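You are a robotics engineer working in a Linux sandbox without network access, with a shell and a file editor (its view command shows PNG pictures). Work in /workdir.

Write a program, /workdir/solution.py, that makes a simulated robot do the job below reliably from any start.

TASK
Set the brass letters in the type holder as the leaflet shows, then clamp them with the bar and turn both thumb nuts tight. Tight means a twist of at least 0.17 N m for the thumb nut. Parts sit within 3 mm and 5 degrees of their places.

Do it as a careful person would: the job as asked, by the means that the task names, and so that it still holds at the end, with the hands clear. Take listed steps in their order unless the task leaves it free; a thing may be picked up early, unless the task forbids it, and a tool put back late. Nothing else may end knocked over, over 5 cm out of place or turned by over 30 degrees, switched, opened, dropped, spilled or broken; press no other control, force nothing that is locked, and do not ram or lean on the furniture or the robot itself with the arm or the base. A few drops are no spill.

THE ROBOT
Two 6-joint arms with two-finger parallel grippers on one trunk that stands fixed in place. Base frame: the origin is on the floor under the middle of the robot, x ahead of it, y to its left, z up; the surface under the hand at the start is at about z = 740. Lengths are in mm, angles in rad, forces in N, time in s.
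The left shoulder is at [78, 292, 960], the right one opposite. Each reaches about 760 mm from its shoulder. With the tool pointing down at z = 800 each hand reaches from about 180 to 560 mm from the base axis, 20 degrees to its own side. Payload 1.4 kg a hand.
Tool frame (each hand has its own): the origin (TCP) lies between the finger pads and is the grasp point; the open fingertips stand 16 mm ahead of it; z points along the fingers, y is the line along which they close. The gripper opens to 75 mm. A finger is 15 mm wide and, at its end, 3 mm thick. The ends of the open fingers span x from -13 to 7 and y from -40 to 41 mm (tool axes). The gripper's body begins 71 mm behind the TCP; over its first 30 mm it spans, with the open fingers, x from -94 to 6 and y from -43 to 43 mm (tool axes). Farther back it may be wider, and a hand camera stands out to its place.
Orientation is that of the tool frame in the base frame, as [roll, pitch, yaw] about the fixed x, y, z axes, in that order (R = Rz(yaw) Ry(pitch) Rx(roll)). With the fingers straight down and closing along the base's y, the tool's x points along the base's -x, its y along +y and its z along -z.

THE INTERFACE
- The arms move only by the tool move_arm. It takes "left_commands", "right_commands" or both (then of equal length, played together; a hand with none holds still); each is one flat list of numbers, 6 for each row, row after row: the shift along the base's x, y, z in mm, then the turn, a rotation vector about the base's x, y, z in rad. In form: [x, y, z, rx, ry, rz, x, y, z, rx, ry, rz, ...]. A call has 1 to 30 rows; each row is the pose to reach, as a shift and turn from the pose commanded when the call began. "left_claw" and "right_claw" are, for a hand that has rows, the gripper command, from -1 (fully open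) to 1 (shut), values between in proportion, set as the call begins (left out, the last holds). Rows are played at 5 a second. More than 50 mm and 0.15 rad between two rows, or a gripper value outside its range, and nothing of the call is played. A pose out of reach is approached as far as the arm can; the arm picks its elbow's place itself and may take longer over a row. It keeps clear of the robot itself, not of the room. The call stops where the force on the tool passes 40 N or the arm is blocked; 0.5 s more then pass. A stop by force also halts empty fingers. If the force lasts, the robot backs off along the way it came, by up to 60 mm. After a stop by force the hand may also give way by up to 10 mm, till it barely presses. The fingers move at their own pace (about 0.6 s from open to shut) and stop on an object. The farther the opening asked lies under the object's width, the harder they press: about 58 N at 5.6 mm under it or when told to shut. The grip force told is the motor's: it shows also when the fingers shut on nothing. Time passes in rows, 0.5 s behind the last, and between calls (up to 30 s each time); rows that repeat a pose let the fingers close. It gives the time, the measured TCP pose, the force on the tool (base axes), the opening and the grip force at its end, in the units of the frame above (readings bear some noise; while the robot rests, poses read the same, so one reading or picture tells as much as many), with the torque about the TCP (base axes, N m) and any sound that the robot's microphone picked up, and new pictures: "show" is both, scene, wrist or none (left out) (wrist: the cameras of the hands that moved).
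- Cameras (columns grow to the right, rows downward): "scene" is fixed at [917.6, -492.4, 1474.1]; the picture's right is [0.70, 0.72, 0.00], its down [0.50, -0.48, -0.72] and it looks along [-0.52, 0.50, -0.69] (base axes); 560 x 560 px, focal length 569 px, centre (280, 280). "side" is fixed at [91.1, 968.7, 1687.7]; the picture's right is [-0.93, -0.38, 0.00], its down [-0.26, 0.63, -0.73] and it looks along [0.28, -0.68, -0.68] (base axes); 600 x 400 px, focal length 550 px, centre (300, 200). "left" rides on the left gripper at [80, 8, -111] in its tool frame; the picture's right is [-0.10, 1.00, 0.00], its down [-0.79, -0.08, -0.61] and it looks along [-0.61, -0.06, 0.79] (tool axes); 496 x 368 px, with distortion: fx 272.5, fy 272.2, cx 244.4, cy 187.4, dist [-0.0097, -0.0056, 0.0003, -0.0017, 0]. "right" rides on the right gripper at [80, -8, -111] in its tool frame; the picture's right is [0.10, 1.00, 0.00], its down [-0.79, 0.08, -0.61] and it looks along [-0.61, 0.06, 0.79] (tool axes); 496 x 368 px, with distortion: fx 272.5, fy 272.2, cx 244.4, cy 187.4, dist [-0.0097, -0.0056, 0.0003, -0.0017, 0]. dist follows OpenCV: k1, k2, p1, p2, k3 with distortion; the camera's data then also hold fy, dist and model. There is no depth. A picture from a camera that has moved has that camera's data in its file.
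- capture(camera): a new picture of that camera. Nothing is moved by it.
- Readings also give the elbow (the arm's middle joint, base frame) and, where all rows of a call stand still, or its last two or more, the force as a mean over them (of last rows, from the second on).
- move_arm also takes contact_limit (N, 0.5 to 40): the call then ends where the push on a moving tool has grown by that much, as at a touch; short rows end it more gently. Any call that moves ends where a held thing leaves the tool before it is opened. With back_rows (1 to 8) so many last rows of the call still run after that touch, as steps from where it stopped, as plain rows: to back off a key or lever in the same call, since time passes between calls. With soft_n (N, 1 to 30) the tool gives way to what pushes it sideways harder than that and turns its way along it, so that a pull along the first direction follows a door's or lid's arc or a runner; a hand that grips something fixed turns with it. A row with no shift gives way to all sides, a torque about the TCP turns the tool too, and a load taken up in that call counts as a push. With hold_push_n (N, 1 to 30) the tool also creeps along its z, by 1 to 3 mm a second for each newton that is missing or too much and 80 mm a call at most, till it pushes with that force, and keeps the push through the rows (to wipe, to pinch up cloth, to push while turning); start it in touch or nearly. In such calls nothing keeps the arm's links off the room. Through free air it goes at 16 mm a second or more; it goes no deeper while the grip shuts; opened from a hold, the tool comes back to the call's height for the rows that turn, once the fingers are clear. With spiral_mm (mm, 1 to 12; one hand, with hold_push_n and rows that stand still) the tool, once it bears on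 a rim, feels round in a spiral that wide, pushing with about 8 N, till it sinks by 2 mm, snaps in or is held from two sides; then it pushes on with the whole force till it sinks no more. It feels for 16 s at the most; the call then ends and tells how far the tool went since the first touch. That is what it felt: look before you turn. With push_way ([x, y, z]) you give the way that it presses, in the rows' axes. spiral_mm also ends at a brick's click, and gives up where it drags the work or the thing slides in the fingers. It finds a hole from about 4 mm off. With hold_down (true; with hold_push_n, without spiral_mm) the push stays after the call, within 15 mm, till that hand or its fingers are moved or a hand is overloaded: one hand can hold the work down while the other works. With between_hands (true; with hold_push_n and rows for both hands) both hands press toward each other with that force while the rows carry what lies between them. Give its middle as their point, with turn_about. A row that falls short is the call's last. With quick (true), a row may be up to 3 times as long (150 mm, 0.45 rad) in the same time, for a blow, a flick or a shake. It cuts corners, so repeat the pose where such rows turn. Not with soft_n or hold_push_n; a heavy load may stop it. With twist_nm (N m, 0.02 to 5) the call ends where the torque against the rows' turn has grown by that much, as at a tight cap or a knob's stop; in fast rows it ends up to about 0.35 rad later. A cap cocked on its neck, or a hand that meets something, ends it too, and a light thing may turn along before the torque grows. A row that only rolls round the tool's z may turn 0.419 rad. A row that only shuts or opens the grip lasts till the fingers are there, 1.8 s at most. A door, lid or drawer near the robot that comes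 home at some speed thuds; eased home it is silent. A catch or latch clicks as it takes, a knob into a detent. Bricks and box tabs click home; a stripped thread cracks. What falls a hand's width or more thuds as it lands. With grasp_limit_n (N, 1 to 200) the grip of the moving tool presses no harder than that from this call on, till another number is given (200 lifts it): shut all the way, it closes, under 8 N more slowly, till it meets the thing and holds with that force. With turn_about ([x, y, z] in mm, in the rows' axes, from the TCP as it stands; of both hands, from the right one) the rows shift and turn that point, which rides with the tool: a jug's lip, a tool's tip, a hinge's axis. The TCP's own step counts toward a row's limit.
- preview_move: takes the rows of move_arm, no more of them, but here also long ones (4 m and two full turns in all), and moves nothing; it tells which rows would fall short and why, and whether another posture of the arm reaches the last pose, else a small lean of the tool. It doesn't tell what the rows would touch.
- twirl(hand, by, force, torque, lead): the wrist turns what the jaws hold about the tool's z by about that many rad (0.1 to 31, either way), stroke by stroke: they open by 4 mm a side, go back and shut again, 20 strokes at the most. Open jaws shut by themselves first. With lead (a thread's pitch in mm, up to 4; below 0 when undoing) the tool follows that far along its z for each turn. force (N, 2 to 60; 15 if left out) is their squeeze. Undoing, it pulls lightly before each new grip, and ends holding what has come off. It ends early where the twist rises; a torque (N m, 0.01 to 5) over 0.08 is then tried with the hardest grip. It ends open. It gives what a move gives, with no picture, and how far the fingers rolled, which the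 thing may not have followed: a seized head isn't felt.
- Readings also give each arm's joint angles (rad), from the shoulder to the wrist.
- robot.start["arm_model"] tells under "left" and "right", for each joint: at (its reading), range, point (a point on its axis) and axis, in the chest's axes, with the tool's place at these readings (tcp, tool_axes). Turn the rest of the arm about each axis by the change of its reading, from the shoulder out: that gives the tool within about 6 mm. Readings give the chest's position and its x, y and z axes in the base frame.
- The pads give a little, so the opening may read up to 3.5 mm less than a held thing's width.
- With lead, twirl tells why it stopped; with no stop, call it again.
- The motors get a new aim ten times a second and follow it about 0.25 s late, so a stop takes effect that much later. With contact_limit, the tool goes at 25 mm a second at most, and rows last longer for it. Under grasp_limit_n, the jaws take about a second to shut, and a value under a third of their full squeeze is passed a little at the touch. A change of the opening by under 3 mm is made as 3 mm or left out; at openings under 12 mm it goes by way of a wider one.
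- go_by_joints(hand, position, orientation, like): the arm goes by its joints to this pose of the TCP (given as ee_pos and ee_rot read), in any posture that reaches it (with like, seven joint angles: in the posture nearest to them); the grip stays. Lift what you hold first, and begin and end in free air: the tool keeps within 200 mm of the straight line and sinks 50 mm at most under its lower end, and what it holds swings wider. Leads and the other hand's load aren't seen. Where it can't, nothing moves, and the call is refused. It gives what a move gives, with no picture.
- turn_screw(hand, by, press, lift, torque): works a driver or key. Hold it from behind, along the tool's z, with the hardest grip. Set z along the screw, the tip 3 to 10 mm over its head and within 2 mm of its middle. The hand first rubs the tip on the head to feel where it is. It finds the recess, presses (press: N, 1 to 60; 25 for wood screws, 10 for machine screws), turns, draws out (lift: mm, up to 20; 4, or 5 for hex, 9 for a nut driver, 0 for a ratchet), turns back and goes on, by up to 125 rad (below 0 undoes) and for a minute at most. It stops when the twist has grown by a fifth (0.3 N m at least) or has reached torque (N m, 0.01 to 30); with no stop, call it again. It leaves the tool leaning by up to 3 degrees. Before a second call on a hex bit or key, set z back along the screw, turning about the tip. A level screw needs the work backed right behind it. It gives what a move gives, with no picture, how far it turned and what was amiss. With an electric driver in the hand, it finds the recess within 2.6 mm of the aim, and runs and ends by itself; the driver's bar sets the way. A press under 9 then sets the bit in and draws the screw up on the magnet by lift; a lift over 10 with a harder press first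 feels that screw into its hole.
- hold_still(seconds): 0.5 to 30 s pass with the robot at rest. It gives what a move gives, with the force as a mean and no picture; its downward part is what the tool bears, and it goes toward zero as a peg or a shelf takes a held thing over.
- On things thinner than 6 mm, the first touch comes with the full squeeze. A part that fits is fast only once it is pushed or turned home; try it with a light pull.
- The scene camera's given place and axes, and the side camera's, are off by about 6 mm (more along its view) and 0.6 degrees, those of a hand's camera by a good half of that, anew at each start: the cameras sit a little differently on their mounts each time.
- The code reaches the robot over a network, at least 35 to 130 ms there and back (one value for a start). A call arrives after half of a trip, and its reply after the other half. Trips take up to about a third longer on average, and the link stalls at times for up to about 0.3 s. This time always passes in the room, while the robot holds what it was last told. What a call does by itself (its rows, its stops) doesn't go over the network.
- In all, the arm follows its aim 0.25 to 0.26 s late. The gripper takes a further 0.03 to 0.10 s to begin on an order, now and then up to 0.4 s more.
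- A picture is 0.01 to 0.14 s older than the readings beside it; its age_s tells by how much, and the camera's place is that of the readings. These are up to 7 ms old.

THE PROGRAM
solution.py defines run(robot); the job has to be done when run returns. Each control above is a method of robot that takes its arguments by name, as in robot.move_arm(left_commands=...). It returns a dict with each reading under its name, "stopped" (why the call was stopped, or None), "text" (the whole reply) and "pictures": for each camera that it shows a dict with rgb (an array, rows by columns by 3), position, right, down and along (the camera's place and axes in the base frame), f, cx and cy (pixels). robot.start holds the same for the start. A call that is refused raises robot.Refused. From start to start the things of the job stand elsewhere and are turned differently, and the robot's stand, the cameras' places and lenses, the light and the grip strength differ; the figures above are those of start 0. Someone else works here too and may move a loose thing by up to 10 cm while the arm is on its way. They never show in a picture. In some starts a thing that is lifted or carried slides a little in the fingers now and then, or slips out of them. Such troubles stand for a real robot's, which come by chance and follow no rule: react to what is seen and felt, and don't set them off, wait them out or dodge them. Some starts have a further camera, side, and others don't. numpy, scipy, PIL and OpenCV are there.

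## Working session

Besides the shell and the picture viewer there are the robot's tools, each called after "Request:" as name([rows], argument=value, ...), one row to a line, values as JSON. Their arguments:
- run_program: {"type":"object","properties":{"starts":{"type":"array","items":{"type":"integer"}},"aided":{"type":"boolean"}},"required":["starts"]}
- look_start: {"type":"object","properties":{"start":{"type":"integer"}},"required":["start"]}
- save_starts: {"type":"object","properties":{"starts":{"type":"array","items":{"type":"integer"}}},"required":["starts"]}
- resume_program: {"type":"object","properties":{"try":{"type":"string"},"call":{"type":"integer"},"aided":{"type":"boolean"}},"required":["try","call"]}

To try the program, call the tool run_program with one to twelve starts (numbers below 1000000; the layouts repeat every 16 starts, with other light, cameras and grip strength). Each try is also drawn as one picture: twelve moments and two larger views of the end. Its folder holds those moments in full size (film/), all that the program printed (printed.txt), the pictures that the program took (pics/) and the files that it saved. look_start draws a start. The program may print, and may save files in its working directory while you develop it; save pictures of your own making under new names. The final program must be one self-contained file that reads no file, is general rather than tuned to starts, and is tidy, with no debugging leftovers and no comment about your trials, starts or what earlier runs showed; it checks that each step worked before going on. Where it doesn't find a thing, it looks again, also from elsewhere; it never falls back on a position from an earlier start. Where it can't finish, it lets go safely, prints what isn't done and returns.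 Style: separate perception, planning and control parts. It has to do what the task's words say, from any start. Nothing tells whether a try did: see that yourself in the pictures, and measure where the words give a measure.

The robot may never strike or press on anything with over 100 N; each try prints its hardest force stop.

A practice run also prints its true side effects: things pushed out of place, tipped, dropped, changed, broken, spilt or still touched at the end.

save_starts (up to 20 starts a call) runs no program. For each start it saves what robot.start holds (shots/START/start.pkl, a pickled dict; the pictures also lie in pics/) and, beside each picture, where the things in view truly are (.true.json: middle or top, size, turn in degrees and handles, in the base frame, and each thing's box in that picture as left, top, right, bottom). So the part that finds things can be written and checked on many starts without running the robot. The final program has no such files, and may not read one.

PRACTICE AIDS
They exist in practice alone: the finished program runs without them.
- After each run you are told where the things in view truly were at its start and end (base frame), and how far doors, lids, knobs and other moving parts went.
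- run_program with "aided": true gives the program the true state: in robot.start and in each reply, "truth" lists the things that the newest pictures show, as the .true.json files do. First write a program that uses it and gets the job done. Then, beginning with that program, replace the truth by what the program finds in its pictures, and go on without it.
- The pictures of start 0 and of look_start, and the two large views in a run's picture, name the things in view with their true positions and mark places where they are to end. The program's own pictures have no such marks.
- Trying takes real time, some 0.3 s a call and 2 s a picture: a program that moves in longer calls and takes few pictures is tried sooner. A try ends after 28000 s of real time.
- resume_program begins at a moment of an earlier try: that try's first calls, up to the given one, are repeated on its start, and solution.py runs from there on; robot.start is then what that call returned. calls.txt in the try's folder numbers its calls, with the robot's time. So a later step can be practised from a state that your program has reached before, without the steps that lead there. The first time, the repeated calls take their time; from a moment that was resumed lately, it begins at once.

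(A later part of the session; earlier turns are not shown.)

```bash
cd /workdir && cat src/80_skills.py src/85_work.py
```

```text
# ======================================================================================
# Control: going about and looking
# ======================================================================================


class Scout:
    """Moves the hands about the table, one at a time, and looks at things with them."""

    def __init__(self, robot):
        self.robot = robot
        self.world = World(robot.start)
        self.calibration = self.world.calibration
        self.hands = {side: Hand(robot, side, self.world.chains[side], self.calibration) for side in SIDES}
        self.out = set(SIDES)  # hands that are not parked
        self.surveyed = False
        self.mishaps = self.setbacks = 0  # steps that failed: in all, and in a row
        self.astray = 0  # views in a row that should have shown the holder and did not

    def travel(self, hand, goals, opening=None):
        """Go to the first of these joint goals that has a clear route. Tells whether one had."""
        if len(goals):
            for side in self.out - {hand.side}:
                self.park(self.hands[side])
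            self.out.add(hand.side)
        return self._move(hand, goals, opening)

    def _move(self, hand, goals, opening=None):
        space, balls = self.world.space(), hand.balls(opening)
        for goal in goals[:12]:
            routes = plan_route(self.calibration, hand.side, space, balls, hand.q, goal)
            for path, _ in zip(routes, range(4)):
                if hand.reaches(path):
                    hand.bias = np.eye(4)
                    hand.glide(path, opening)
                    hand.find_aim()
                    return True
        return False

    def travel_to(self, hand, tool, opening=None):
        goal = self.calibration.joints(hand.side, tool)
        if not (hand.chain.slack(goal) > 0.025 and self.travel(hand, [goal], opening)):
            raise Interrupted(f"the {hand.side} arm finds no way there")

    def park(self, hand):
        outward = np.sign(hand.chain.base[1])
        rests = [pointing_down((290, y * outward, 960), turn * outward) for y, turn in ((420, 0.4), (480, 0.7))]
        if not self._move(hand, hand.chain.joints(np.array(rests)), OPEN):
            raise Interrupted(f"the {hand.side} arm finds no way to its rest")
        self.out.discard(hand.side)

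    def break_free(self, hand):
        """Move a hand a little way into the open, for the robot's own body may hem it in where it is."""
        space, balls = self.world.space(), hand.balls()
        shifts = [*LIFT * grid((1, 0, -0.7), (0, -0.7, 0.7), (0.7,)), gap(standoff(hand.tool), hand.tool)[:3]]
        ways = np.roll([hand.way_up(shift) for shift in shifts], 2 - self.setbacks, 0)
        needed = min(14.0, space.clearance(hand.tool, balls) - 1)
        hand.forget_aim()
        for way in ways[space.clearance(self.calibration.tool(hand.side, ways), balls).min(1) >= needed]:
            if hand.reaches(way + hand.lean(hand.q)):
                return hand.play(way + hand.lean(hand.q))

    def look(self, hand, observe=True):
        """Take a picture, and learn from it where the hand, what it holds and the things round it are."""
        view, held = View(hand.picture(), hand.side, hand.opening), hand.held
        covers = self.world.pieces() + (pieces_of(held.kind, hand.tool @ hand.hold) if held else [])
        view.support = self.calibration.locate(view, hand.q, hand.lash, covers)
        if view.holder_there is not None:
            self.astray = 0 if view.holder_there else self.astray + 1
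        hand.bias = view.tool @ inv(self.calibration.tool(hand.side, hand.q, hand.lash))
        if held:
            held.pose = view.tool @ hand.hold
            view.held = self.world.find_held(view, held)
            if view.held:
                held.pose, hand.hold = view.held.pose, inv(view.tool) @ view.held.pose
            view.hidden |= view.paint(pieces_of(held.kind, held.pose), 4 if view.held else 16)
        if observe and (view.holder_there or view.holder_there is None):
            self.world.observe(view)
        return view

    def take_aim(self, hand):
        """The last look before the hand goes down to the holder."""
        view = self.look(hand, False)
        if self.astray > 1:
            raise Interrupted("the holder is not where it was")
        return view

    def look_at(self, hand, target, distance, sight=-Z, yaw=None, observe=True):
        """Go where the camera sees a point and take a picture; None if this hand cannot."""
        goals = plan_vantage(self.calibration, hand.side, self.world.space(), hand.balls(OPEN), hand.q,
                             np.asarray(target, float), distance, unit(np.asarray(sight, float)), yaw)
        return self.look(hand, observe) if self.travel(hand, goals, OPEN) else None

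    def nearest_hands(self, point):
        return sorted(self.hands.values(), key=lambda hand: norm(hand.chain.base - point) - 60 * (hand.side in self.out))

    def peek(self, point, distance, sight=-Z, observe=True):
        """Look at a point with whichever hand can."""
        views = (self.look_at(hand, point, distance + more, sight, None, observe)
                 for more in (0, 60) for hand in self.nearest_hands(point))
        return next(filter(None, views), None)

    def inspect(self, thing):
        """Have one more close look at a thing: from above, at its face, or else at its other end."""
        thing.looks += 1
        normal = thing.pose[:3, 2] * (1, 1, 0)
        if norm(normal) < 0.5:
            normal = carry(spin(Z, 2.1 * thing.looks), -X) * (thing.looks > 1)
        elif thing.read:
            normal = 1.5 * carry(spin(Z, 0.4 * (-1) ** thing.looks), normal)
        elif thing.looks % 2 == 0:
            normal = -normal
        self.peek(thing.middle, 170, -normal - 0.9 * Z)

    def survey(self):
        """Calibrate both hands, find the fixtures and go over the trays."""
        self.calibration.forget()
        self.world.things = []
        for side in SIDES[::-1]:
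            self.calibrate(self.hands[side])
        self.calibration.anchor()
        self.take_stock()
        self.surveyed = True

    def take_stock(self):
        """Forget the loose parts, and find them anew on the trays and round them."""
        world = self.world
        world.things, world.doubt = [thing for thing in world.things if thing.done or thing.kind == "bar"], self.surveyed
        for side in SIDES:
            views = self.scan_tray(self.hands[side])
            if side == "right" and not self.surveyed:
                world.things += filter(None, [world.find_bar(views)])
            for view in views[::-1]:
                world.observe(view)
            for _ in range(3):
                for thing in [thing for thing in world.things if not thing.read]:
                    if thing in world.things and not thing.read and thing.looks < 3:
                        self.inspect(thing)

    def find_holder(self, hand):
        """Find the holder by its red stripe, and fit this hand's camera to it. Gives that view."""
        calibration, outward = self.calibration, np.sign(hand.chain.base[1])
        places = [np.array([x, y, TABLE]) for y in (-50, 150, -250) for x in (440, 540, 340)]
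        place = self.world.holder[:3, 3] if calibration.known[0] else places.pop(0)
        middle = (STRIPE[0] + STRIPE[1]) / 2
        for attempt in range(self.mishaps, self.mishaps + 14):
            sight = unit(np.array([0.45, -(0.25, 0.1, 0.4)[attempt % 3] * outward, -1]))
            goals = plan_vantage(calibration, hand.side, self.world.space(), hand.balls(), hand.q,
                                 place - (10 + 15 * (attempt % 2)) * X, 370, sight, 0.0)
            stripe = None
            if self.travel(hand, goals):
                view = View(hand.picture(), hand.side, hand.opening)
                calibration.foresee(view, hand.q, hand.lash)
                stripe = find_stripe(view)
            if stripe is None:
                place = places[attempt % len(places)]
                continue
            ends = view.on_level(stripe[0], TABLE + RAIL)
            yaw = heading(ends[1] - ends[0]) - np.pi / 2
            place = carry(pose(ends.mean(0), yaw * Z), (-middle, 0, -RAIL))
            if stripe[1]:
                if not any(calibration.records.values()):
                    calibration.add_fixture(0, [*place[:2], yaw])
                hint = np.array([[middle, -STRIPE[2], RAIL], [middle, STRIPE[2], RAIL]]), stripe[0]
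                view.support = calibration.locate(view, hand.q, hand.lash, hint=hint)
                if view.support > 120:
                    return view
        raise Interrupted("the type holder was not found")

    def follow_holder(self):
        """Find the holder anew after it has been moved, with all that is in it."""
        world, before = self.world, self.world.holder
        riders = [thing for thing in world.things if thing.done or world.on_holder(thing)]
        self.astray, world.doubt = 0, True
        self.find_holder(self.nearest_hands(before[:3, 3])[0])
        for thing in riders:
            thing.pose = world.holder @ inv(before) @ thing.pose

    def calibrate(self, hand):
        """Learn an arm's errors from views of the holder, and from its fingers how the camera sits."""
        views, outward = [self.find_holder(hand)], np.sign(hand.chain.base[1])
        for y, distance, sight, yaw in ((0, 300, (0.5, -0.3, -1), 0), (20, 270, (0.2, -0.6, -1), -45),
                                        (0, 220, (0.1, -0.5, -1), -90), (70, 240, (0.5, -0.1, -1), -60),
                                        (60, 220, (0.6, -0.2, -1), 25), (90, 260, (0.3, 0, -1), -10)):
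            views.append(self.look_at(hand, carry(self.world.holder, (0, y * outward, RAIL)), distance,
                                      np.multiply(sight, (1, outward, 1)), yaw * outward * DEG, False))
        views = [view for view in views if view]
        if sum(view.support < 100 for view in views) > 1 + self.mishaps:
            raise Interrupted(f"the {hand.side} hand's views of the holder do not agree")
        blend = copy(views[0])  # the fingers stay dark while the background changes
        blend.rgb = np.percentile([view.rgb for view in views], 75, axis=0).astype(np.float32)
        self.calibration.fit_fingers(blend)

    def scan_tray(self, hand):
        """Pictures that cover the tray on this hand's side and the table round it."""
        calibration, outward = self.calibration, np.sign(hand.chain.base[1])
        index, views = 1 + SIDES.index(hand.side), []
        aside = lambda points: carry(inv(self.world.holder), points)[..., 1] * outward > HOLDER_HALF[1]
        for x, y, yaw in ((-30, 290, 0), (-100, 290, 20), (40, 290, -20), (-30, 400, 0), (-30, 220, 0)):
            if calibration.known[index]:
                break
            views.append(self.look_at(hand, carry(self.world.holder, (x, y * outward, 0)), 400, -Z, yaw * outward * DEG, False))
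            found, share = find_patch([view for view in views if view], is_blue, np.array(FELT_HALF), FELT, 4.0, aside)
            if share > 0.6:
                calibration.add_fixture(index, found)
                views[-1] = self.look(hand, False)
        if not calibration.known[index]:
            raise Interrupted(f"the {hand.side} tray was not found")
        for x, y in ((-150, -90), (-150, 90), (-20, 100), (120, 90), (120, -90), (-20, -90)):
            target = carry(calibration.fixture(index), (x, y * outward, 20))
            views.append(self.look_at(hand, target, 270, -Z, 0.0, False))
        return [view for view in views if view]


# ======================================================================================
# Control: handling the parts
# ======================================================================================


class Worker(Scout):
    """Takes parts up and sets them down. A held part is not among the world's things."""

    BAR_GRIP, NUT_GRIP = 30.0, 20.0
    TIGHT = 0.26  # N m beyond the arm's own friction; 0.17 is asked for

    def take_hold(self, move, force=200.0):
        hand, thing, kind = self.hands[move.side], move.thing, move.thing.kind
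        planned = thing.pose
        thing.barred.append((move.side, move.grasp))
        self.travel_to(hand, standoff(planned @ move.grasp), move.width + move.play)
        view = self.look(hand, thing.read)
        change = gap(thing.pose, planned)
        if thing not in self.world.things or thing.kind != kind or norm(change[:3]) > 9 or norm(change[3:]) > 12 * DEG:
            thing.barred.pop()
            raise Interrupted(f"the {kind} is not as it was")
        place = self.world.pinpoint(view, thing)
        goal = place @ move.grasp
        if self.world.space([thing]).room(thing.pose @ move.grasp, move.width + move.play) < -1.5:
            raise Interrupted(f"something is in the way at the {kind}")
        above = nudge(goal, 0.55 * gap(standoff(goal), goal))
        if not thing.read and self.world.on_holder(thing):  # it may lie down in a slot, so the fingers go to the rails
            goal = shifted(goal, -np.clip(carry(goal, hand.balls()[:, :3])[:, 2].min() - TABLE - RAIL, 0, 10) * Z)
        if not hand.reaches(hand.line([above, goal])):
            raise Interrupted(f"the {move.side} arm cannot get at the {kind}")
        hand.arrive(above, 3.0)
        hand.go(goal, 7.0)
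        hand.close_in(goal)
        offset = gap(inv(hand.tool) @ place, inv(move.grasp)) * (1, 0, 1, 0, 1, 0)
        hand.grip(0, force)
        if not thing.read:
            thing.looks = 0
        if not (-3.5 < hand.opening - move.width < 1.5 if thing.read else hand.opening > 6):
            thing.distrust()
            raise Interrupted(f"the {move.side} hand did not get hold of the {kind}")
        hand.held, hand.hold, hand.width = thing, nudge(inv(move.grasp), offset), hand.opening + 0.8
        self.world.things.remove(thing)
        return hand

    def pick(self, move):
        hand = self.take_hold(move)
        move.thing.barred = []
        if self.world.stud_under(move.thing) is not None and hand.is_caught():
            self.let_go(hand)
            raise Interrupted(f"the {move.thing.kind} is fast on a stud")
        hand.retreat()

    def let_go(self, hand, bearing=True):
        thing = hand.held
        thing.pose, hand.held = hand.tool @ hand.hold, None
        thing.grain, thing.views, thing.looks = 9.0, [], 0
        self.world.things.append(thing)
        if bearing:
            hand.relax()
        hand.grip(hand.width + 9)
        hand.retreat()

    def bring(self, hand, target):
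        """Carry the held part over a pose, and see how it sits in the fingers."""
        self.travel_to(hand, standoff(target @ inv(hand.hold)))
        return self.look(hand)

    def put(self, hand, target):
        """Set the held part down on a level top."""
        thing = hand.held
        self.bring(hand, target)
        goal = target @ inv(hand.hold)
        if self.world.space().room(goal, hand.width + 9) < -1.5 or self.world.crowded(target, thing.kind):
            raise Interrupted("the place to put it down is not free")
        down = shifted(goal, (-2.5 if thing.read else -6.0) * Z)
        if not hand.reaches(hand.line(shifted(down, -3 * Z))):
            raise Interrupted(f"the {hand.side} arm cannot get down there")
        hand.go(shifted(goal, 8 * Z))
        hand.go(down, 4.0, free=False)
        self.let_go(hand)
        thing.pose = self.world.settled(thing)
        self.look(hand)

    def seat(self, hand, goal, last):
        """Set the held block in its slot, one edge of its foot first, and slide it up to its neighbour.

        The last block of a row has no room to spare, so it goes down along its neighbour's side.
        """
        world, kind, depth = self.world, hand.held.kind, RAIL - FLOOR
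        axes, outward = world.holder[:3, :3], np.sign(carry(inv(world.holder), goal[:3, 3])[0])
        at = lambda *offset: in_slot(world, goal, *offset) @ inv(hand.hold)
        height = lambda: gap(hand.tool @ hand.hold, goal)[2]
        y, away, along = (0.0, 3, axes @ (0, -2.5, 0)) if last else (8.5, 0, 0 * Z)
        self.bring(hand, in_slot(world, goal, 2, 10, 0, SLOT_TILT, away))
        world.doubt = True
        for x in (2.5, 1.5, 3.5):
            hand.arrive(at(x, 10, depth + 8, SLOT_TILT, away), 1.5)
            self.take_aim(hand)
            if last:
                hand.go(at(x, 0, depth + 6, SLOT_TILT, away), 3.0, 1.6 * along, False)
                hand.press(at(x, 0, depth + 6, SLOT_TILT, away), along)
            hand.go(at(x, y, depth - 1.5, SLOT_TILT, away), 3.0, along, False)
            hand.go([at(-2, y, depth - 2.5, SLOT_TILT, away), at(-1.5, y, 0.5, 2, away / 2)], 2.5,
                    along + axes @ (-0.5, 0, -0.5), False)
            for push in (1.5, 3.0, 4.5):
                if height() > 0.6 * depth:
                    hand.press(at(-2, y, 2, SLOT_TILT - 2, away), 0.7 * along + axes @ (-push, 0, -0.5), 12, 1.55)
            if height() < 0.6 * depth:
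                hand.go(at(0, -1, 0), 3.0, axes @ (0, -3, -0.8), False)
                hand.press(at(0, 0, 0), axes @ (1.5 * outward, -3, -2))
                if height() < 0.3 * depth:
                    return self.let_go(hand)
            hand.relax()
            hand.go(shifted(hand.tool, 8 * Z), 4.0, free=False)
        raise Interrupted(f"the {kind} does not go into its slot")

    def lay_bar(self, hand, goal):
        """Bring the held bar over the studs and let it go just above them."""
        self.bring(hand, goal)
        hand.arrive(shifted(goal @ inv(hand.hold), 9 * Z), 2.0)
        self.take_aim(hand)
        hand.arrive(goal @ inv(hand.hold), 1.0)
        self.let_go(hand, False)

    def feel(self, hand, at, hole, load=0 * Z):
        """Feel a hole of the held part onto a stud, by landing on its tip and sliding about. Tells whether it sank on.

        at gives the tool's pose for a shift of the hole from the tip; load is the part's weight that others bear.
        """
        tip, groping = carry(at(0 * Z) @ hand.hold, hole), Groping()
        shift = lambda: carry(hand.tool @ hand.hold, hole) - tip
        for _ in range(6):
            aim = groping.landing()
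            hand.go([at(shift() * (1, 1, 0) + (aim[2] + 4) * Z), at(aim + 4 * Z)], 3.0, load, False)
            hand.go(at(aim - Z), 2.0, load - Z, False)
            hand.press(at(aim - 4 * Z), load - 1.5 * Z, 10, 1.55)
            groping.strays.append((shift() - aim) * (1, 1, 0))
            if groping.sank(shift(), shift()):
                return True
            for _ in range(3):
                start = shift()
                aim = groping.sweep(start)
                hand.press(at(aim - 4 * Z), load - Z + 0.6 * unit((aim - start) * (1, 1, 0)), 10, 1.55)
                if groping.sank(start, shift()):
                    return True
            if hand.is_caught(load):  # it had sunk on from the first, and the thread has taken it
                return True
        return False

    def lower_bar_end(self, move, end):
        """Take one end of the bar that lies on the studs, feel its hole onto the stud and bring it down."""
        tips = carry(self.world.holder, STUDS + STUD_TOP * Z)
        far = carry(self.world.holder, STUDS[1 - end] + self.world.holes(move.thing)[1 - end, 2] * Z)
        hand, load = self.take_hold(move, self.BAR_GRIP), -WEIGHTS["bar"] / 2 * Z
        at = lambda shift: bar_between(tips[end] + shift, far) @ inv(hand.hold)
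        if self.feel(hand, at, STUDS[end], load):
            hand.go(at((BAR_SEAT - STUD_TOP) * Z), 3.0, load - 2 * Z, False)
            hand.press(at((BAR_SEAT - STUD_TOP) * Z), load - 4 * Z, 12, 1.55)
        self.let_go(hand)
        move.thing.pose = bar_between(carry(move.thing.pose, STUDS[end]), far)

    def pinch_nut(self, hand, force):
        hand.grip(0, force)
        if abs(hand.opening - 2 * NUT_RADIUS) > 3.5:
            raise Interrupted("the nut is not between the fingers")

    def turn(self, hand, stroke, height):
        """One clockwise stroke, with a grip that slips before the thread is harmed."""
        self.pinch_nut(hand, self.NUT_GRIP)
        tools = stroke.tool(height - PITCH * stroke.steps / 2 / np.pi, stroke.steps)
        hand.glide(hand.joints(tools), force=-1.5 * Z, free=False)

    def pull_tight(self, hand, stroke, height):
        """Turn the nut on in small steps with the hardest grip till it resists enough. Gives the torque that it took.

        The first steps are made with open fingers, and tell how much of the reading is the arm's own.
        """
        def step(turned):
            hand.glide(hand.joints(stroke.tool(height, np.array([turned]))), free=False)
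            return hand.twist()

        turned, torque, most = 10 * DEG, 0.0, 0.0
        idle = np.mean([step(share * turned) for share in (0.4, 0.7, 1.0)])
        self.pinch_nut(hand, 200.0)
        while most < self.TIGHT and turned < stroke.angle:
            turned += (5.0 if torque < 0.1 else 2.5) * DEG
            torque = step(turned) - idle
            most = max(most, torque)
        return most

    def start_nut(self, hand, stroke, grasp):
        """Feel the held nut onto its stud and give it the first turn."""
        goal = stroke.tool(STUD_TOP) @ inv(grasp)
        at = lambda shift: shifted(goal, shift) @ inv(hand.hold)
        self.bring(hand, goal)
        for _ in range(2):
            hand.arrive(at(7 * Z), 2.0)
            if not self.take_aim(hand).held and hand.opening < NUT_RADIUS:
                raise Interrupted("the nut is no longer between the fingers")
            if self.feel(hand, at, 0 * Z):
                break
        else:
            raise Interrupted("the nut does not go onto its stud")
        felt = hand.tool @ hand.hold  # the touch tells better than the pictures how deep it sits in the fingers
        hand.hold = inv(hand.tool) @ shifted(felt, (TABLE + THREAD_TOP - felt[2, 3]) * Z)
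        hand.press(at((THREAD_TOP - STUD_TOP) * Z), -2 * Z, 8)
        self.turn(hand, replace(stroke, pinch=stroke.pinch @ inv(grasp) @ inv(hand.hold)), THREAD_TOP)
        self.let_go(hand)

    def run_down(self, stroke, end):
        """Turn the nut on a stud by a few strokes, and tight if it gets home. Gives its height and the torque it took."""
        hand, wide = self.hands[stroke.side], 2 * NUT_RADIUS + 11
        self.travel_to(hand, standoff(stroke.tool(THREAD_TOP)), wide)
        height = self.world.nut_height(self.look(hand, False), end)
        if height is None:
            return None, 0.0
        height, lead, torque = np.clip(height, CLAMPED, STUD_TOP), PITCH * stroke.angle / 2 / np.pi, 0.0
        needed, most = int((height - CLAMPED + 0.6) / lead), int(7 * np.pi / stroke.angle)
        hand.arrive(stroke.tool(height + 16), 2.0)
        hand.go(stroke.tool(height), 5.0)
        for count in range(min(needed, most)):
            hand.close_in(stroke.tool(height))
            self.turn(hand, stroke, height)
            height = max(height - lead, CLAMPED)
            hand.relax()
            hand.grip(wide)
            if count + 1 < most or needed <= most:  # the way back is higher, lest a finger catch on the bar
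                hand.go(stroke.tool(height + NUT_HEIGHT, stroke.angle), 5.0)
                hand.glide(hand.joints(stroke.tool(height + NUT_HEIGHT, stroke.angle - stroke.steps)))
                hand.arrive(stroke.tool(height + NUT_HEIGHT), 4.0)
                hand.go(stroke.tool(height), 4.0)
        if needed <= most:
            hand.close_in(stroke.tool(height))
            torque = self.pull_tight(hand, stroke, height)
            hand.relax()
            hand.grip(wide)
        hand.retreat()
        return self.world.nut_height(self.look(hand, False), end), torque

    def recover(self):
        """After a mishap: get clear of things, put down what is still held, and see where it went."""
        for hand in [self.hands[side] for side in self.out]:
            if hand.held:
                hand.grip(0, rows=4)
                if hand.opening < max(hand.width - 9, 6):
                    self.world.lost, hand.held = carry(hand.tool, hand.hold[:3, 3]), None
            if hand.held:
                hand.held.pose = hand.tool @ hand.hold
                on_studs = hand.held.kind == "bar" and abs(self.world.holes(hand.held) - STUDS).max(1).min() < STUD_TOP + 2
                if on_studs or self.world.stud_under(hand.held) is not None and hand.is_caught():
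                    self.let_go(hand)
            if not hand.held:
                hand.grip(min(max(hand.opening, hand.width) + 9, OPEN))
            if self.setbacks > 1:
                self.break_free(hand)
            if self.world.space().clearance(hand.tool, hand.balls()) < 14 and hand.tool[2, 3] < CRUISE + 40:
                hand.retreat()
            hand.forget_aim()
            hand.find_aim()
            self.look(hand, self.surveyed)
            if hand.held:
                targets = plan_aside(self.world, hand.side, hand.held, hand.hold, hand.width)
                if not targets:
                    raise Interrupted(f"there is no place to put the {hand.held.kind} down")
                self.put(hand, targets[self.mishaps % len(targets)])
```

```bash
cd /workdir && cat lg.sh sm.sh tl.sh vw.py d1.py dev/rec.py; cat dev/lib.py
```

```text
#!/bin/bash
# compact log: lg.sh run_dir
grep -v "^       " runs/$1/log.txt | awk '!/look #/' | sed -E 's/^  (recover|search) .*\[/  \1 [/; s/ cost [0-9.]+//; s/  \[t([0-9]+) c([0-9]+)\]/ @\1/; s/^ +//' | cut -c1-110 | awk '/^stands/&&/True/{next}{printf "%s%s", $0, (/^pick/||/^Trying/||/^recover/||/^inspect/)?"; ":"\n"}'
#!/bin/bash
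# sm.sh RUNPREFIX: one summary per start
for d in runs/$1_start*; do echo "== $d $(grep -c '^  pick' $d/log.txt) picks, $(grep -c '^  inspect' $d/log.txt) inspects, $(grep -c '^  search' $d/log.txt) searches, $(grep -c 'lower_bar' $d/log.txt) lowers, $(grep -c 'sank' $d/log.txt) touches, $(grep -c 'make_room' $d/log.txt) make_room; $(grep '^END' $d/log.txt | cut -c1-32)"; grep -h "^Trying\|^BUG\|SOUND\|STOPPED\|REFUSED\|Not done\|DEV" $d/log.txt | cut -c1-110 | sort | uniq -c | sort -rn | head -8; done
#!/bin/bash
# tl.sh RUN [lines]: log from the bar on, without repeats
awk '/pick bar|seek_bar/{f=1} f' runs/$1/log.txt | grep -v "^     turn" | cut -c1-150 | head -${2:-90}
exec(open('dev/lib.py').read())
# vw.py run n[,n..] [cols] [scale] : pictures with known things drawn
run=sys.argv[1];ns=list(map(int,sys.argv[2].split(',')));cols=int(sys.argv[3]) if len(sys.argv)>3 else 3;S=float(sys.argv[4]) if len(sys.argv)>4 else 1
R,w=replay('runs/'+run);ims=[]
for n in ns:
    r=R[n];v=recview(w,r);raw=cv2.imdecode(r['png'],1)[:,:,::-1];im=np.ascontiguousarray(cv2.resize(raw,None,fx=2,fy=2,interpolation=cv2.INTER_CUBIC))
    for t in w.things:
        if t.kind!='bar':dots(im,v.project(carry(t.pose,SHAPES[t.kind].points[::2])),2,(0,255,0) if t.read else (0,0,255))
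    if r['held']:dots(im,v.project(carry(v.tool@r['held'][1],SHAPES[r['held'][0]].points[::2])),2,(255,255,0))
    im=im[130:690,200:800] if S>=1 else im
    im=cv2.resize(np.ascontiguousarray(im),None,fx=S*.78,fy=S*.78,interpolation=cv2.INTER_AREA);cv2.putText(im,'#%d %s n%d'%(n,r['side'][0],r['n']),(2,14),0,.5,(0,255,0));ims.append(im)
while len(ims)%cols:ims.append(0*ims[0])
cv2.imwrite('/tmp/a.png',np.vstack([np.hstack(ims[i:i+cols]) for i in range(0,len(ims),cols)]))
exec(open('dev/lib.py').read())
run=sys.argv[1];R,w=replay('runs/'+run);ims=[]
for spec in sys.argv[2:]:
    n,x,y=map(int,spec.split(','))
    v=recview(w,R[n]);t=min(w.things,key=lambda t:norm(t.middle[:2]-(x,y)))
    masks=w.masks(v,t.middle,t);G=w.guess(v,t,masks)
    print('#',n,t.kind,t.middle,'guesses',[(round(s,2),k,round(heading(p[:3,2])/DEG),round(p[2,2],1)) for s,k,p in G[:5]])
    ends=[p@e for _,k,p in G[:4] if k!='nut' and abs(p[2,2])<.5 for e in (np.eye(4),pose(BODY_HEIGHT*Z,np.pi*X))]
    for p in ends:
        c=face_sight(v,p)[0]
        if c>.35:
            g=read_face(v,p,8,tuple(WIDTHS),np.arange(4)*np.pi/2,masks[0])[:4]
            F=[w.refine(v,k,q,masks) for k,_,q in g]
            print('   cos %.2f'%c,' '.join('%s %.2f>%.2f/o%.2f/c%.2f'%(k,s,f.face,f.outline,cover(v,k,f.pose,masks)[0]) for (k,s,_),f in zip(g,F)),'grain %.2f'%w.grain(v,p))
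    ims.append(crop(v,t.middle,S=5,R=36))
cv2.imwrite('/tmp/a.png',np.hstack(ims))


# ---- dev only
import pickle,time,traceback
np.set_printoptions(precision=1,suppress=True,linewidth=190)
REC=[];TAG=[''];W=[];STATES={};VERBOSE=[False]
import builtins
LOG=[]
def print(*a):
    s=' '.join(map(str,a))
    if not LOG:LOG.append(open('log.txt','w'))
    LOG[0].write(s+'\n');LOG[0].flush()
    if s.startswith(('END','Not done','The type is','DEV')):builtins.print(s[:130])
class Proxy:
    def __init__(s,robot,n=0):s.r=robot;s.start=robot.start;s.Refused=robot.Refused;s.n=n;s.clock=robot.start.get('clock',0)
    def __getattr__(s,name):
        def call(**k):
            s.n+=1
            try:r=getattr(s.r,name)(**k)
            except s.Refused as e:print('     REFUSED',name,e);raise
            s.clock=r.get('clock',s.clock)
            if name=='preview_move' and 'every row is in reach' not in r['text']:print('     preview:',r['text'][:60],'...',r['text'][r['text'].find('('):][:90])
            if any(x in r.get('text','') for x in ('sound','heard','crack','thud')):print('     SOUND',[l for l in r['text'].split('\n') if any(x in l for x in ('sound','heard','crack','thud'))])
            if r.get('stopped'):print('     STOPPED',r['stopped'])
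            return r
        return call
_pic=Hand.picture
def _picture(self):
    p=_pic(self);REC.append(dict(side=self.side,pic={k:v for k,v in p.items() if k!='rgb'},png=cv2.imencode('.png',p['rgb'])[1],q=self.q.copy(),lash=self.lash.copy(),opening=self.opening,tag=TAG[0],t=self.reply['clock'],
      held=self.held and (self.held.kind,self.hold.copy()),things=[(t.kind,t.pose.copy(),t.read,t.done,t.grain) for t in W[0].world.things] if W else []));return p
Hand.picture=_picture
_loc=Calibration.locate
def _locate(self,view,*a,**k):
    n=_loc(self,view,*a,**k);REC[-1].update(camera=view.camera,tool=view.tool,n=n,x=self.x.copy());return n
Calibration.locate=_locate
_init=Scout.__init__
def _i(self,robot):
    _init(self,robot);W[:]=[self]
Scout.__init__=_i
def clock():return W[0].robot.clock
GOAL=[None]
def where(hand):
    A=W[0].world.holder[:3,:3];g=gap(hand.tool@hand.hold,GOAL[0]);return '%s %s F%s'%(g[:3]@A,g[3:]@A/DEG,np.array(hand.reply[hand.side+'_force']))
def _trace(cls,name):
    f=getattr(cls,name)
    def g(self,*a,**k):
        r=f(self,*a,**k)
        if GOAL[0] is not None and self.held:print('       %-7s'%name,where(self))
        return r
    setattr(cls,name,g)
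_trace(Hand,'go');_trace(Hand,'press')
_look=Scout.look
def _l(self,hand,*a,**k):
    h0=hand.hold;t0=hand.tool;v=_look(self,hand,*a,**k)
    if VERBOSE[0]:
        s='     look #%d %s t%.0f n%d jump %s'%(len(REC)-1,hand.side[0],clock(),v.support,gap(hand.tool,t0)[:3])
        if hand.held:s+=(' ASTRAY%d'%self.astray if self.astray else '')+' held '+('%s f%.2f o%.2f'%(gap(hand.hold,h0)*[1,1,1,57,57,57],v.held.face,v.held.outline) if v.held else 'UNSEEN')
        print(s)
    return v
Scout.look=_l
def name(t):return '%s%s(%d,%d,%d%s)'%(t.kind,'!' if t.sure else '' if t.read else '?',*t.middle.round(),'' if t.upright else ' t%.0f'%(np.arccos(np.clip(t.pose[2,2],-1,1))/DEG))
def things():return ' '.join(name(t) for t in W[0].world.things if not t.done)
def _log(cls,fn,text,goal=None):
    f=getattr(cls,fn)
    def g(self,*a,**k):
        print('  %s %s  [t%.0f c%d]'%(fn.replace('take_hold','pick'),text(self,*a,**k),clock(),self.robot.n))
        if goal:GOAL[0]=goal(self,*a,**k)
        try:return f(self,*a,**k)
        finally:
            if goal:GOAL[0]=None
    setattr(cls,fn,g)
_log(Worker,'take_hold',lambda s,m,*a:'%s %s w%.0f cost %.1f %s'%(name(m.thing),m.side,m.width,m.cost,'last' if m.last else ''))
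_log(Worker,'put',lambda s,h,t:'%s tilt %.0f'%(t[:3,3],np.arccos(np.clip(t[2,2],-1,1))/DEG))
_log(Worker,'seat',lambda s,h,g,l:h.held.kind,lambda s,h,g,l:g)
_log(Scout,'inspect',lambda s,t:name(t))
for fn in ('take_stock','recover','proofread','search','follow_holder'):_log(Job,fn,lambda s:things() if fn=='search' else '')
_log(Scout,'break_free',lambda s,h:'%s %s'%(h.side,h.tool[:3,3]))
_log(Job,'make_room',lambda s,t:name(t))
_st=World.stands
def _stands(self,view,kind,place):
    r=_st(self,view,kind,place);_,l,f=read_face(view,place,6,(kind,),[0],view.hidden)[0];fit=fit_part(view,kind,f,LEVEL,(view.hidden,1+view.hidden),(2,2,2))
    g=gap(fit.pose,place);print('     stands',kind,r,'%.2f'%fit.face,(g[:3]@self.holder[:3,:3])[:2],'%.1f'%(g[5]/DEG));return r
World.stands=_stands
def pack(w):
    T=list(w.world.things);tp=lambda t:{k:v for k,v in t.__dict__.items() if k!='views'}
    return pickle.dumps(dict(cal={k:v for k,v in w.calibration.__dict__.items() if k!='chains'},things=[tp(t) for t in T],
      job={k:v for k,v in w.__dict__.items() if k not in('robot','world','calibration','hands','rows','nuts')},nuts=[T.index(n) if n in T else None for n in w.nuts],rows=[[T.index(b) for b in r if b in T] for r in w.rows],
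      hands={s:{k:v for k,v in h.__dict__.items() if k not in('robot','chain','calibration','reply','held')} for s,h in w.hands.items()}))
def restore(robot,path,call):
    D=pickle.load(open('/workdir/runs/'+path+'/rec.pkl','rb'));S=pickle.loads(D['states'][call])
    p=Proxy(robot,call);p.start=D['start'];w=Job(p);w.calibration.__dict__.update(S['cal']);w.calibration.home=S['cal'].get('home',w.world.holder)
    w.world.things=[Thing(**t) for t in S['things']];w.__dict__.update({k:v for k,v in S['job'].items() if k!='places'});w.surveyed=True;w.rows=[[w.world.things[i] for i in r] for r in S['rows']]
    w.nuts=[None if i is None else w.world.things[i] for i in S.get('nuts',[None,None])]
    for s,h in w.hands.items():h.__dict__.update(S['hands'][s])
    return w
_adv=Job.advance
def _advance(self):
    STATES[self.robot.n]=pack(self);TAG[0]='work';VERBOSE[0]=self.surveyed
    if len(STATES)==2:print('survey done t%.0f'%clock(),self.calibration.x[60:]);print(things())
    return _adv(self)
Job.advance=_advance
def dump(w):
    cal={k:v for k,v in w.calibration.__dict__.items() if k!='chains'};STATES[w.robot.n]=pack(w)
    pickle.dump(dict(start=dict(w.robot.start),rec=REC,cal=cal,states=STATES),open('rec.pkl','wb'))
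    print('END t%.0f call %d mishaps %d rows'%(clock(),w.robot.n,w.mishaps),[''.join(b.kind for b in r) for r in w.rows],things())
def state(hand,ref=None,tag=''):
    H=W[0].world.holder;r=hand.reply;s=hand.side;p=inv(H)@hand.tool@(hand.hold if hand.held else np.eye(4))
    lag=gap(hand.aim,hand.chain.tool(hand.q+hand.SAG))
    print('    %-8s t%.0f p%s yaw %.1f F%s M%s lag%s %s op%.1f g%.0f %s'%(tag,clock(),p[:3,3],heading(p[:3,0])/DEG,np.array(r[s+'_force']),r[s+'_ft_torque'],lag[:3],lag[3:]/DEG,hand.opening,r[s+'_grip_force'],r.get('sound') or ''))

_log(Worker,'lay_bar',lambda s,h,g:'',lambda s,h,g:g)
_log(Worker,'lower_bar_end',lambda s,m,e:e)
_log(Worker,'start_nut',lambda s,h,k,g:'%s %.0f'%(k.side,k.angle/DEG))
_log(Job,'seek_bar',lambda s:'')
_w=where
def where(hand):
    if hand.held.kind!='bar':return _w(hand)
    h=W[0].world.holes(Thing('bar',hand.tool@hand.hold))-STUDS;return '%s %s F%s'%(h[0],h[1],np.array(hand.reply[hand.side+'_force']))
def _after(cls,fn,text):
    f=getattr(cls,fn)
    def g(self,*a,**k):
        r=f(self,*a,**k);print('     %s %s'%(fn,text(self,r,*a)));return r
    setattr(cls,fn,g)
_after(World,'locate_bar',lambda s,r,b,v:'%s %s %s'%(r,(s.holes(b)-STUDS).ravel(),b.middle))
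_fbe=find_bar_end
def find_bar_end(v,p,h):
    r=_fbe(v,p,h);print('     bar end #%d'%(len(REC)-1),r);return r
_after(Hand,'is_caught',lambda s,r,*a:r)
_after(Groping,'sank',lambda s,r,a,b:'%s %s'%(r,b))
_after(World,'nut_height',lambda s,r,*a:r and '%.1f'%r)
_after(Worker,'pull_tight',lambda s,r,h,k,z:'%.2f read %s tilt %.0f angle %.0f'%(r,' '.join('%.2f'%x for x in TW[-14:]),np.arccos(-k.pinch[2,2])/DEG,k.angle/DEG))
TW=[];_tw=Hand.twist
def _twist(s):TW.append(_tw(s));return TW[-1]
Hand.twist=_twist
_after(Worker,'turn',lambda s,r,h,k,z:'  h%.1f M%.2f lag %.1f F%s g%.0f %s t%.0f'%(z,_tw(h),gap(h.aim,h.chain.tool(h.q))[5]/DEG,np.array(h.reply[h.side+'_force']),h.reply[h.side+'_grip_force'],'SOUND '+h.reply['text'][:300] if 'sound' in h.reply['text'] or 'hear' in h.reply['text'] else '',clock()))
LIMIT=[3500]
class Limit(BaseException):pass
_adv2=Job.advance
def _advance2(self):
    if clock()>LIMIT[0] or self.mishaps>24:raise Limit('dev limit')
    try:return _adv2(self)
    except (Interrupted,self.robot.Refused):raise
    except Exception:print('BUG',traceback.format_exc()[-900:]);raise
Job.advance=_advance2
def go(w):
    try:w.run()
    except Limit:print('DEV LIMIT')
    finally:dump(w)
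_ci=Hand.close_in
def _close_in(s,goal):
    a=gap(s.tool,goal)[:3];n=s.robot.n;_ci(s,goal)
    if s.robot.n>n:print('     close_in',a,'x%d'%(s.robot.n-n),gap(s.tool,goal)[:3])
Hand.close_in=_close_in
_gr=Hand.grip
def _grip(s,opening,*a,**k):
    _gr(s,opening,*a,**k)
    if opening==0 and not 16<s.opening<25:print('     shut to %.1f'%s.opening)
Hand.grip=_grip
import glob,pickle,sys,time
import numpy as np
np.set_printoptions(precision=2,suppress=True,linewidth=190)
for f in sorted(glob.glob('/workdir/src/[1-8]*.py')): exec(compile(open(f).read(),f,'exec'))
sys.path.insert(0,'/workdir')
from mont import mont
def reading(r,side): return pose(r[side+'_ee_pos'],Rotation.from_euler('xyz',r[side+'_ee_rot']).as_rotvec())
def canvas(v,S=2): return cv2.resize(np.clip(v.rgb[:,:,::-1],0,255).astype(np.uint8),None,fx=S,fy=S,interpolation=cv2.INTER_CUBIC)
def dots(im,px,S=2,col=(0,255,0)):
    for p in np.round((px+.5)*S-.5).astype(int):
        if 0<=p[0]<im.shape[1] and 0<=p[1]<im.shape[0]: im[p[1],p[0]]=col
    return im
def edgeof(im,mask,S=2,col=(255,0,255)):
    m=cv2.resize(mask.astype(np.uint8),None,fx=S,fy=S,interpolation=cv2.INTER_NEAREST);im[cv2.dilate(m,None)!=m]=col;return im
def loadrec(path):
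    D=pickle.load(open(path+'/rec.pkl','rb'));return D
def mkview(r):
    return View(dict(r['pic'],rgb=cv2.imdecode(r['png'],1)),r['side'],r['opening'])
from truth import truth
GOOD=['runs/015_start0','runs/015_start15','runs/015_start5','runs/015_start2','runs/015_start11','runs/014_start13']
def dataset(path):
    """views with their located cameras, truth (my frame), world"""
    D=loadrec(path);w=World(D['start']);w.calibration.__dict__.update({k:v for k,v in D['cal'].items() if k!='chains'});cal=w.calibration
    V=[]
    # relocate with the final calibration
    saved=cal.records;x=cal.x.copy();cov=cal.cov.copy();cal.solve=lambda:None
    for r in D['rec']:
        cal.records={s:[0]*20 for s in SIDES}
        v=mkview(r);v.support=cal.locate(v,r['q'],r['lash']);v.tag=r['tag'];v.raw=cv2.imdecode(r['png'],1);V.append(v)
    T=truth(int(path.split('start')[1])%16);H=[t for t in T if 'holder' in t['name']][0]
    M=w.holder@pose((-H['centre'][0],-H['centre'][1],-740));out=[]
    for t in T:
        if 'letter' in t['name']:
            out.append(dict(letter=t['name'].split()[1].upper(),centre=carry(M,t['centre']),tilt=t['tilt'],yaw=(t['yaw']+90)*DEG+heading(M[:3,0]),foot=t['foot_top_z'][0]))
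    return w,V,out
def quickset(path):
    D=loadrec(path);S=pickle.load(open(path+'/ds.pkl','rb'));w=World(D['start']);w.calibration.__dict__.update({k:v for k,v in D['cal'].items() if k!='chains'});V=[]
    for r,(c,t,n,tag) in zip(D['rec'],S['views']):
        v=mkview(r);w.calibration.foresee(v,r['q'],r['lash']);v.camera,v.tool,v.support,v.tag=c,t,n,tag;V.append(v)
    return w,V,S['T']
def crop(v,p,draws=(),S=3,R=40):
    im=canvas(v,S)
    for px,col in draws:dots(im,px,S,col)
    c=(v.project(p)+.5)*S-.5
    return np.ascontiguousarray(cv2.getRectSubPix(im,(2*R*S,2*R*S),tuple(map(float,np.round(c)+.5)))[::-1,::-1])
def replay(run):
    D=loadrec(run);w=World(D['start']);w.calibration.__dict__.update({k:v for k,v in D['cal'].items() if k!='chains'});return D['rec'],w
def recview(w,r,things=True):
    v=mkview(r);w.calibration.foresee(v,r['q'],r['lash']);v.camera,v.tool,v.support=r['camera'],r['tool'],r['n']
    if things:w.things=[Thing(k,p,rd,grain=g,done=dn) for k,p,rd,dn,g in r['things']]
    if r['held']:v.hidden|=v.paint(pieces_of(r['held'][0],v.tool@r['held'][1]),6)
    return v
```

```bash
cd /workdir && grep -v "^       " runs/047_start62/log.txt | awk '/put \[332/{f=1} f' | head -60 | cut -c1-150; echo; grep -n "put \[33" runs/047_start62/log.txt | head; ./lg.sh 047_start62 | head -30 | cut -c1-260
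```

```text
  put [332.1  97.5 742.8] tilt 15  [t245 c151]
     look #45 l t256 n177 jump [-0.2  1.   0.4] held UNSEEN
     look #46 l t264 n219 jump [-0.2 -0.1 -0.1]
  search   [t264 c163]
     look #47 l t267 n312 jump [-0.8 -0.7 -0.6]
  inspect lump?(335,97,753)  [t267 c166]
     look #48 l t271 n105 jump [-0.6 -0.1  0.1]
  search   [t271 c169]
     look #49 r t284 n157 jump [ 0.1  0.3 -0.3]
  search   [t284 c175]
     look #50 r t288 n292 jump [-0.8 -0.3 -0.5]
  inspect lump?(339,103,753)  [t288 c178]
     look #51 l t300 n220 jump [ 0.4 -0.3 -0.2]
  inspect I!(449,305,763)  [t300 c183]
     look #52 l t304 n54 jump [-0.4  1.1  0.1]
  inspect I!(450,304,763)  [t304 c186]
     look #53 l t312 n121 jump [0.1 0.5 0.3]
  inspect T!(281,-246,755)  [t312 c190]
     look #54 l t318 n26 jump [-0.5 -0.4  0.7]
  search   [t318 c193]
     look #55 r t331 n238 jump [-0.4  0.3 -0. ]
  search   [t331 c199]
     look #56 r t334 n265 jump [-0.   0.  -0.1]
  search   [t334 c202]
     look #57 r t338 n157 jump [-0.5 -0.4 -0.3]
  search   [t338 c205]
     look #58 r t342 n157 jump [ 0.2 -0.  -0.2]
  search   [t342 c208]
     look #59 r t346 n76 jump [-0.2 -0.2 -0.1]
  search   [t346 c211]
     look #60 r t351 n298 jump [-0.6 -0.  -0.2]
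  inspect lump?(339,102,753)  [t351 c214]
     look #61 l t363 n220 jump [ 0.3 -0.2 -0.3]
  inspect T(270,-317,755)  [t363 c219]
     look #62 l t369 n22 jump [ 0.7 -0.6  1.7]
  pick I(542,147,747 t90) left w18 cost 4.6   [t369 c222]
     look #63 l t385 n102 jump [-0.   2.2 -0.3]
  put [347.8 107.4 746.5] tilt 90  [t399 c234]
     look #64 l t405 n192 jump [0.1 0.7 0.1] held UNSEEN
     look #65 l t415 n256 jump [-0.8 -0.5  0.2]
  inspect lump?(706,210,753)  [t415 c245]
     look #66 l t421 n0 jump [ 0. -0. -0.]
  inspect T?(349,109,755 t180)  [t421 c248]
     look #67 l t427 n113 jump [-0.5  0.7  0.2]
  inspect lump?(347,108,753)  [t427 c251]
     look #68 l t437 n133 jump [ 0.   0.2 -0. ]
  inspect lump?(333,95,753)  [t437 c255]
     look #69 l t445 n231 jump [0.3 0.  0.1]
  inspect T?(382,109,750 t90)  [t445 c258]
     look #70 l t452 n278 jump [-0.5 -0.3 -0.2]
  search   [t452 c261]
     look #71 l t458 n318 jump [ 0.4  0.2 -0.3]
  search   [t458 c264]
     look #72 l t460 n212 jump [0.7 1.  0.4]
  search   [t460 c267]
     look #73 l t464 n261 jump [-0.2  0.2 -0.1]
  search   [t464 c270]
     look #74 l t467 n149 jump [-0.6  0.1 -0.2]
  inspect lump?(340,110,753)  [t467 c273]
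     look #75 l t470 n217 jump [ 0.3  0.2 -0.3]

27:  put [332.1  97.5 742.8] tilt 15  [t245 c151]
take_stock  @72
inspect lump?(534,148,753) @95; inspect lump?(466,432,753) @109; inspect V?(468,433,750 t96) @114; inspect lump?(686,184,753) @118; inspect V?(468,431,750 t96) @124; inspect lump?(540,144,753) @129; inspect lump?(684,183,753) @162; inspect lump?(353,-279,761) 
L!(399,258,763) I!(449,305,763) F(490,216,763) R!(535,207,763) A!(510,381,763) E!(595,239,763) L!(596,192,763)
search [t187 c121]
search [t193 c124]
search [t196 c127]
inspect lump?(538,138,753) @200; inspect L?(539,143,748 t90) @205; inspect L?(540,143,748 t90) @209; pick V?(467,428,750 t96) left w22  @220; close_in [-2.2 -0.2 -1.4] x1 [ 1.4  0.1 -0.1]
put [332.1  97.5 742.8] tilt 15 @245
search [t264 c163]
inspect lump?(335,97,753) @267; search [t271 c169]
search [t284 c175]
inspect lump?(339,103,753) @288; inspect I!(449,305,763) @300; inspect I!(450,304,763) @304; inspect T!(281,-246,755) @312; search [t318 c193]
search [t331 c199]
search [t334 c202]
search [t338 c205]
search [t342 c208]
search [t346 c211]
inspect lump?(339,102,753) @351; inspect T(270,-317,755) @363; pick I(542,147,747 t90) left w18  @369; put [347.8 107.4 746.5] tilt 90 @399
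inspect lump?(706,210,753) @415; inspect T?(349,109,755 t180) @421; inspect lump?(347,108,753) @427; inspect lump?(333,95,753) @437; inspect T?(382,109,750 t90) @445; search [t452 c261]
search [t458 c264]
search [t460 c267]
search [t464 c270]
inspect lump?(340,110,753) @467; search [t470 c276]
inspect lump?(330,108,753) @474; search [t478 c282]
search [t483 c285]
inspect lump?(675,180,753) @487; take_stock  @492
inspect lump?(332,103,753) @513; inspect T?(342,104,755 t180) @523; inspect T?(339,102,755 t180) @529; inspect T?(378,107,750 t90) @566; inspect lump?(354,-282,761) @577; inspect lump?(335,56,753) @587; inspect V?(338,110,750 t96) @591; proofread  @596
inspect lump?(319,131,753) @603; inspect A!(527,281,763) @609; inspect T(270,-318,755) @613; inspect T(270,-318,755) @623; inspect F(490,215,763) @638; inspect lump?(335,94,753) @649; inspect P(359,278,763) @654; inspect R(483,-222,763) @658; inspect A!(527,28
search [t683 c396]
search [t688 c399]
```

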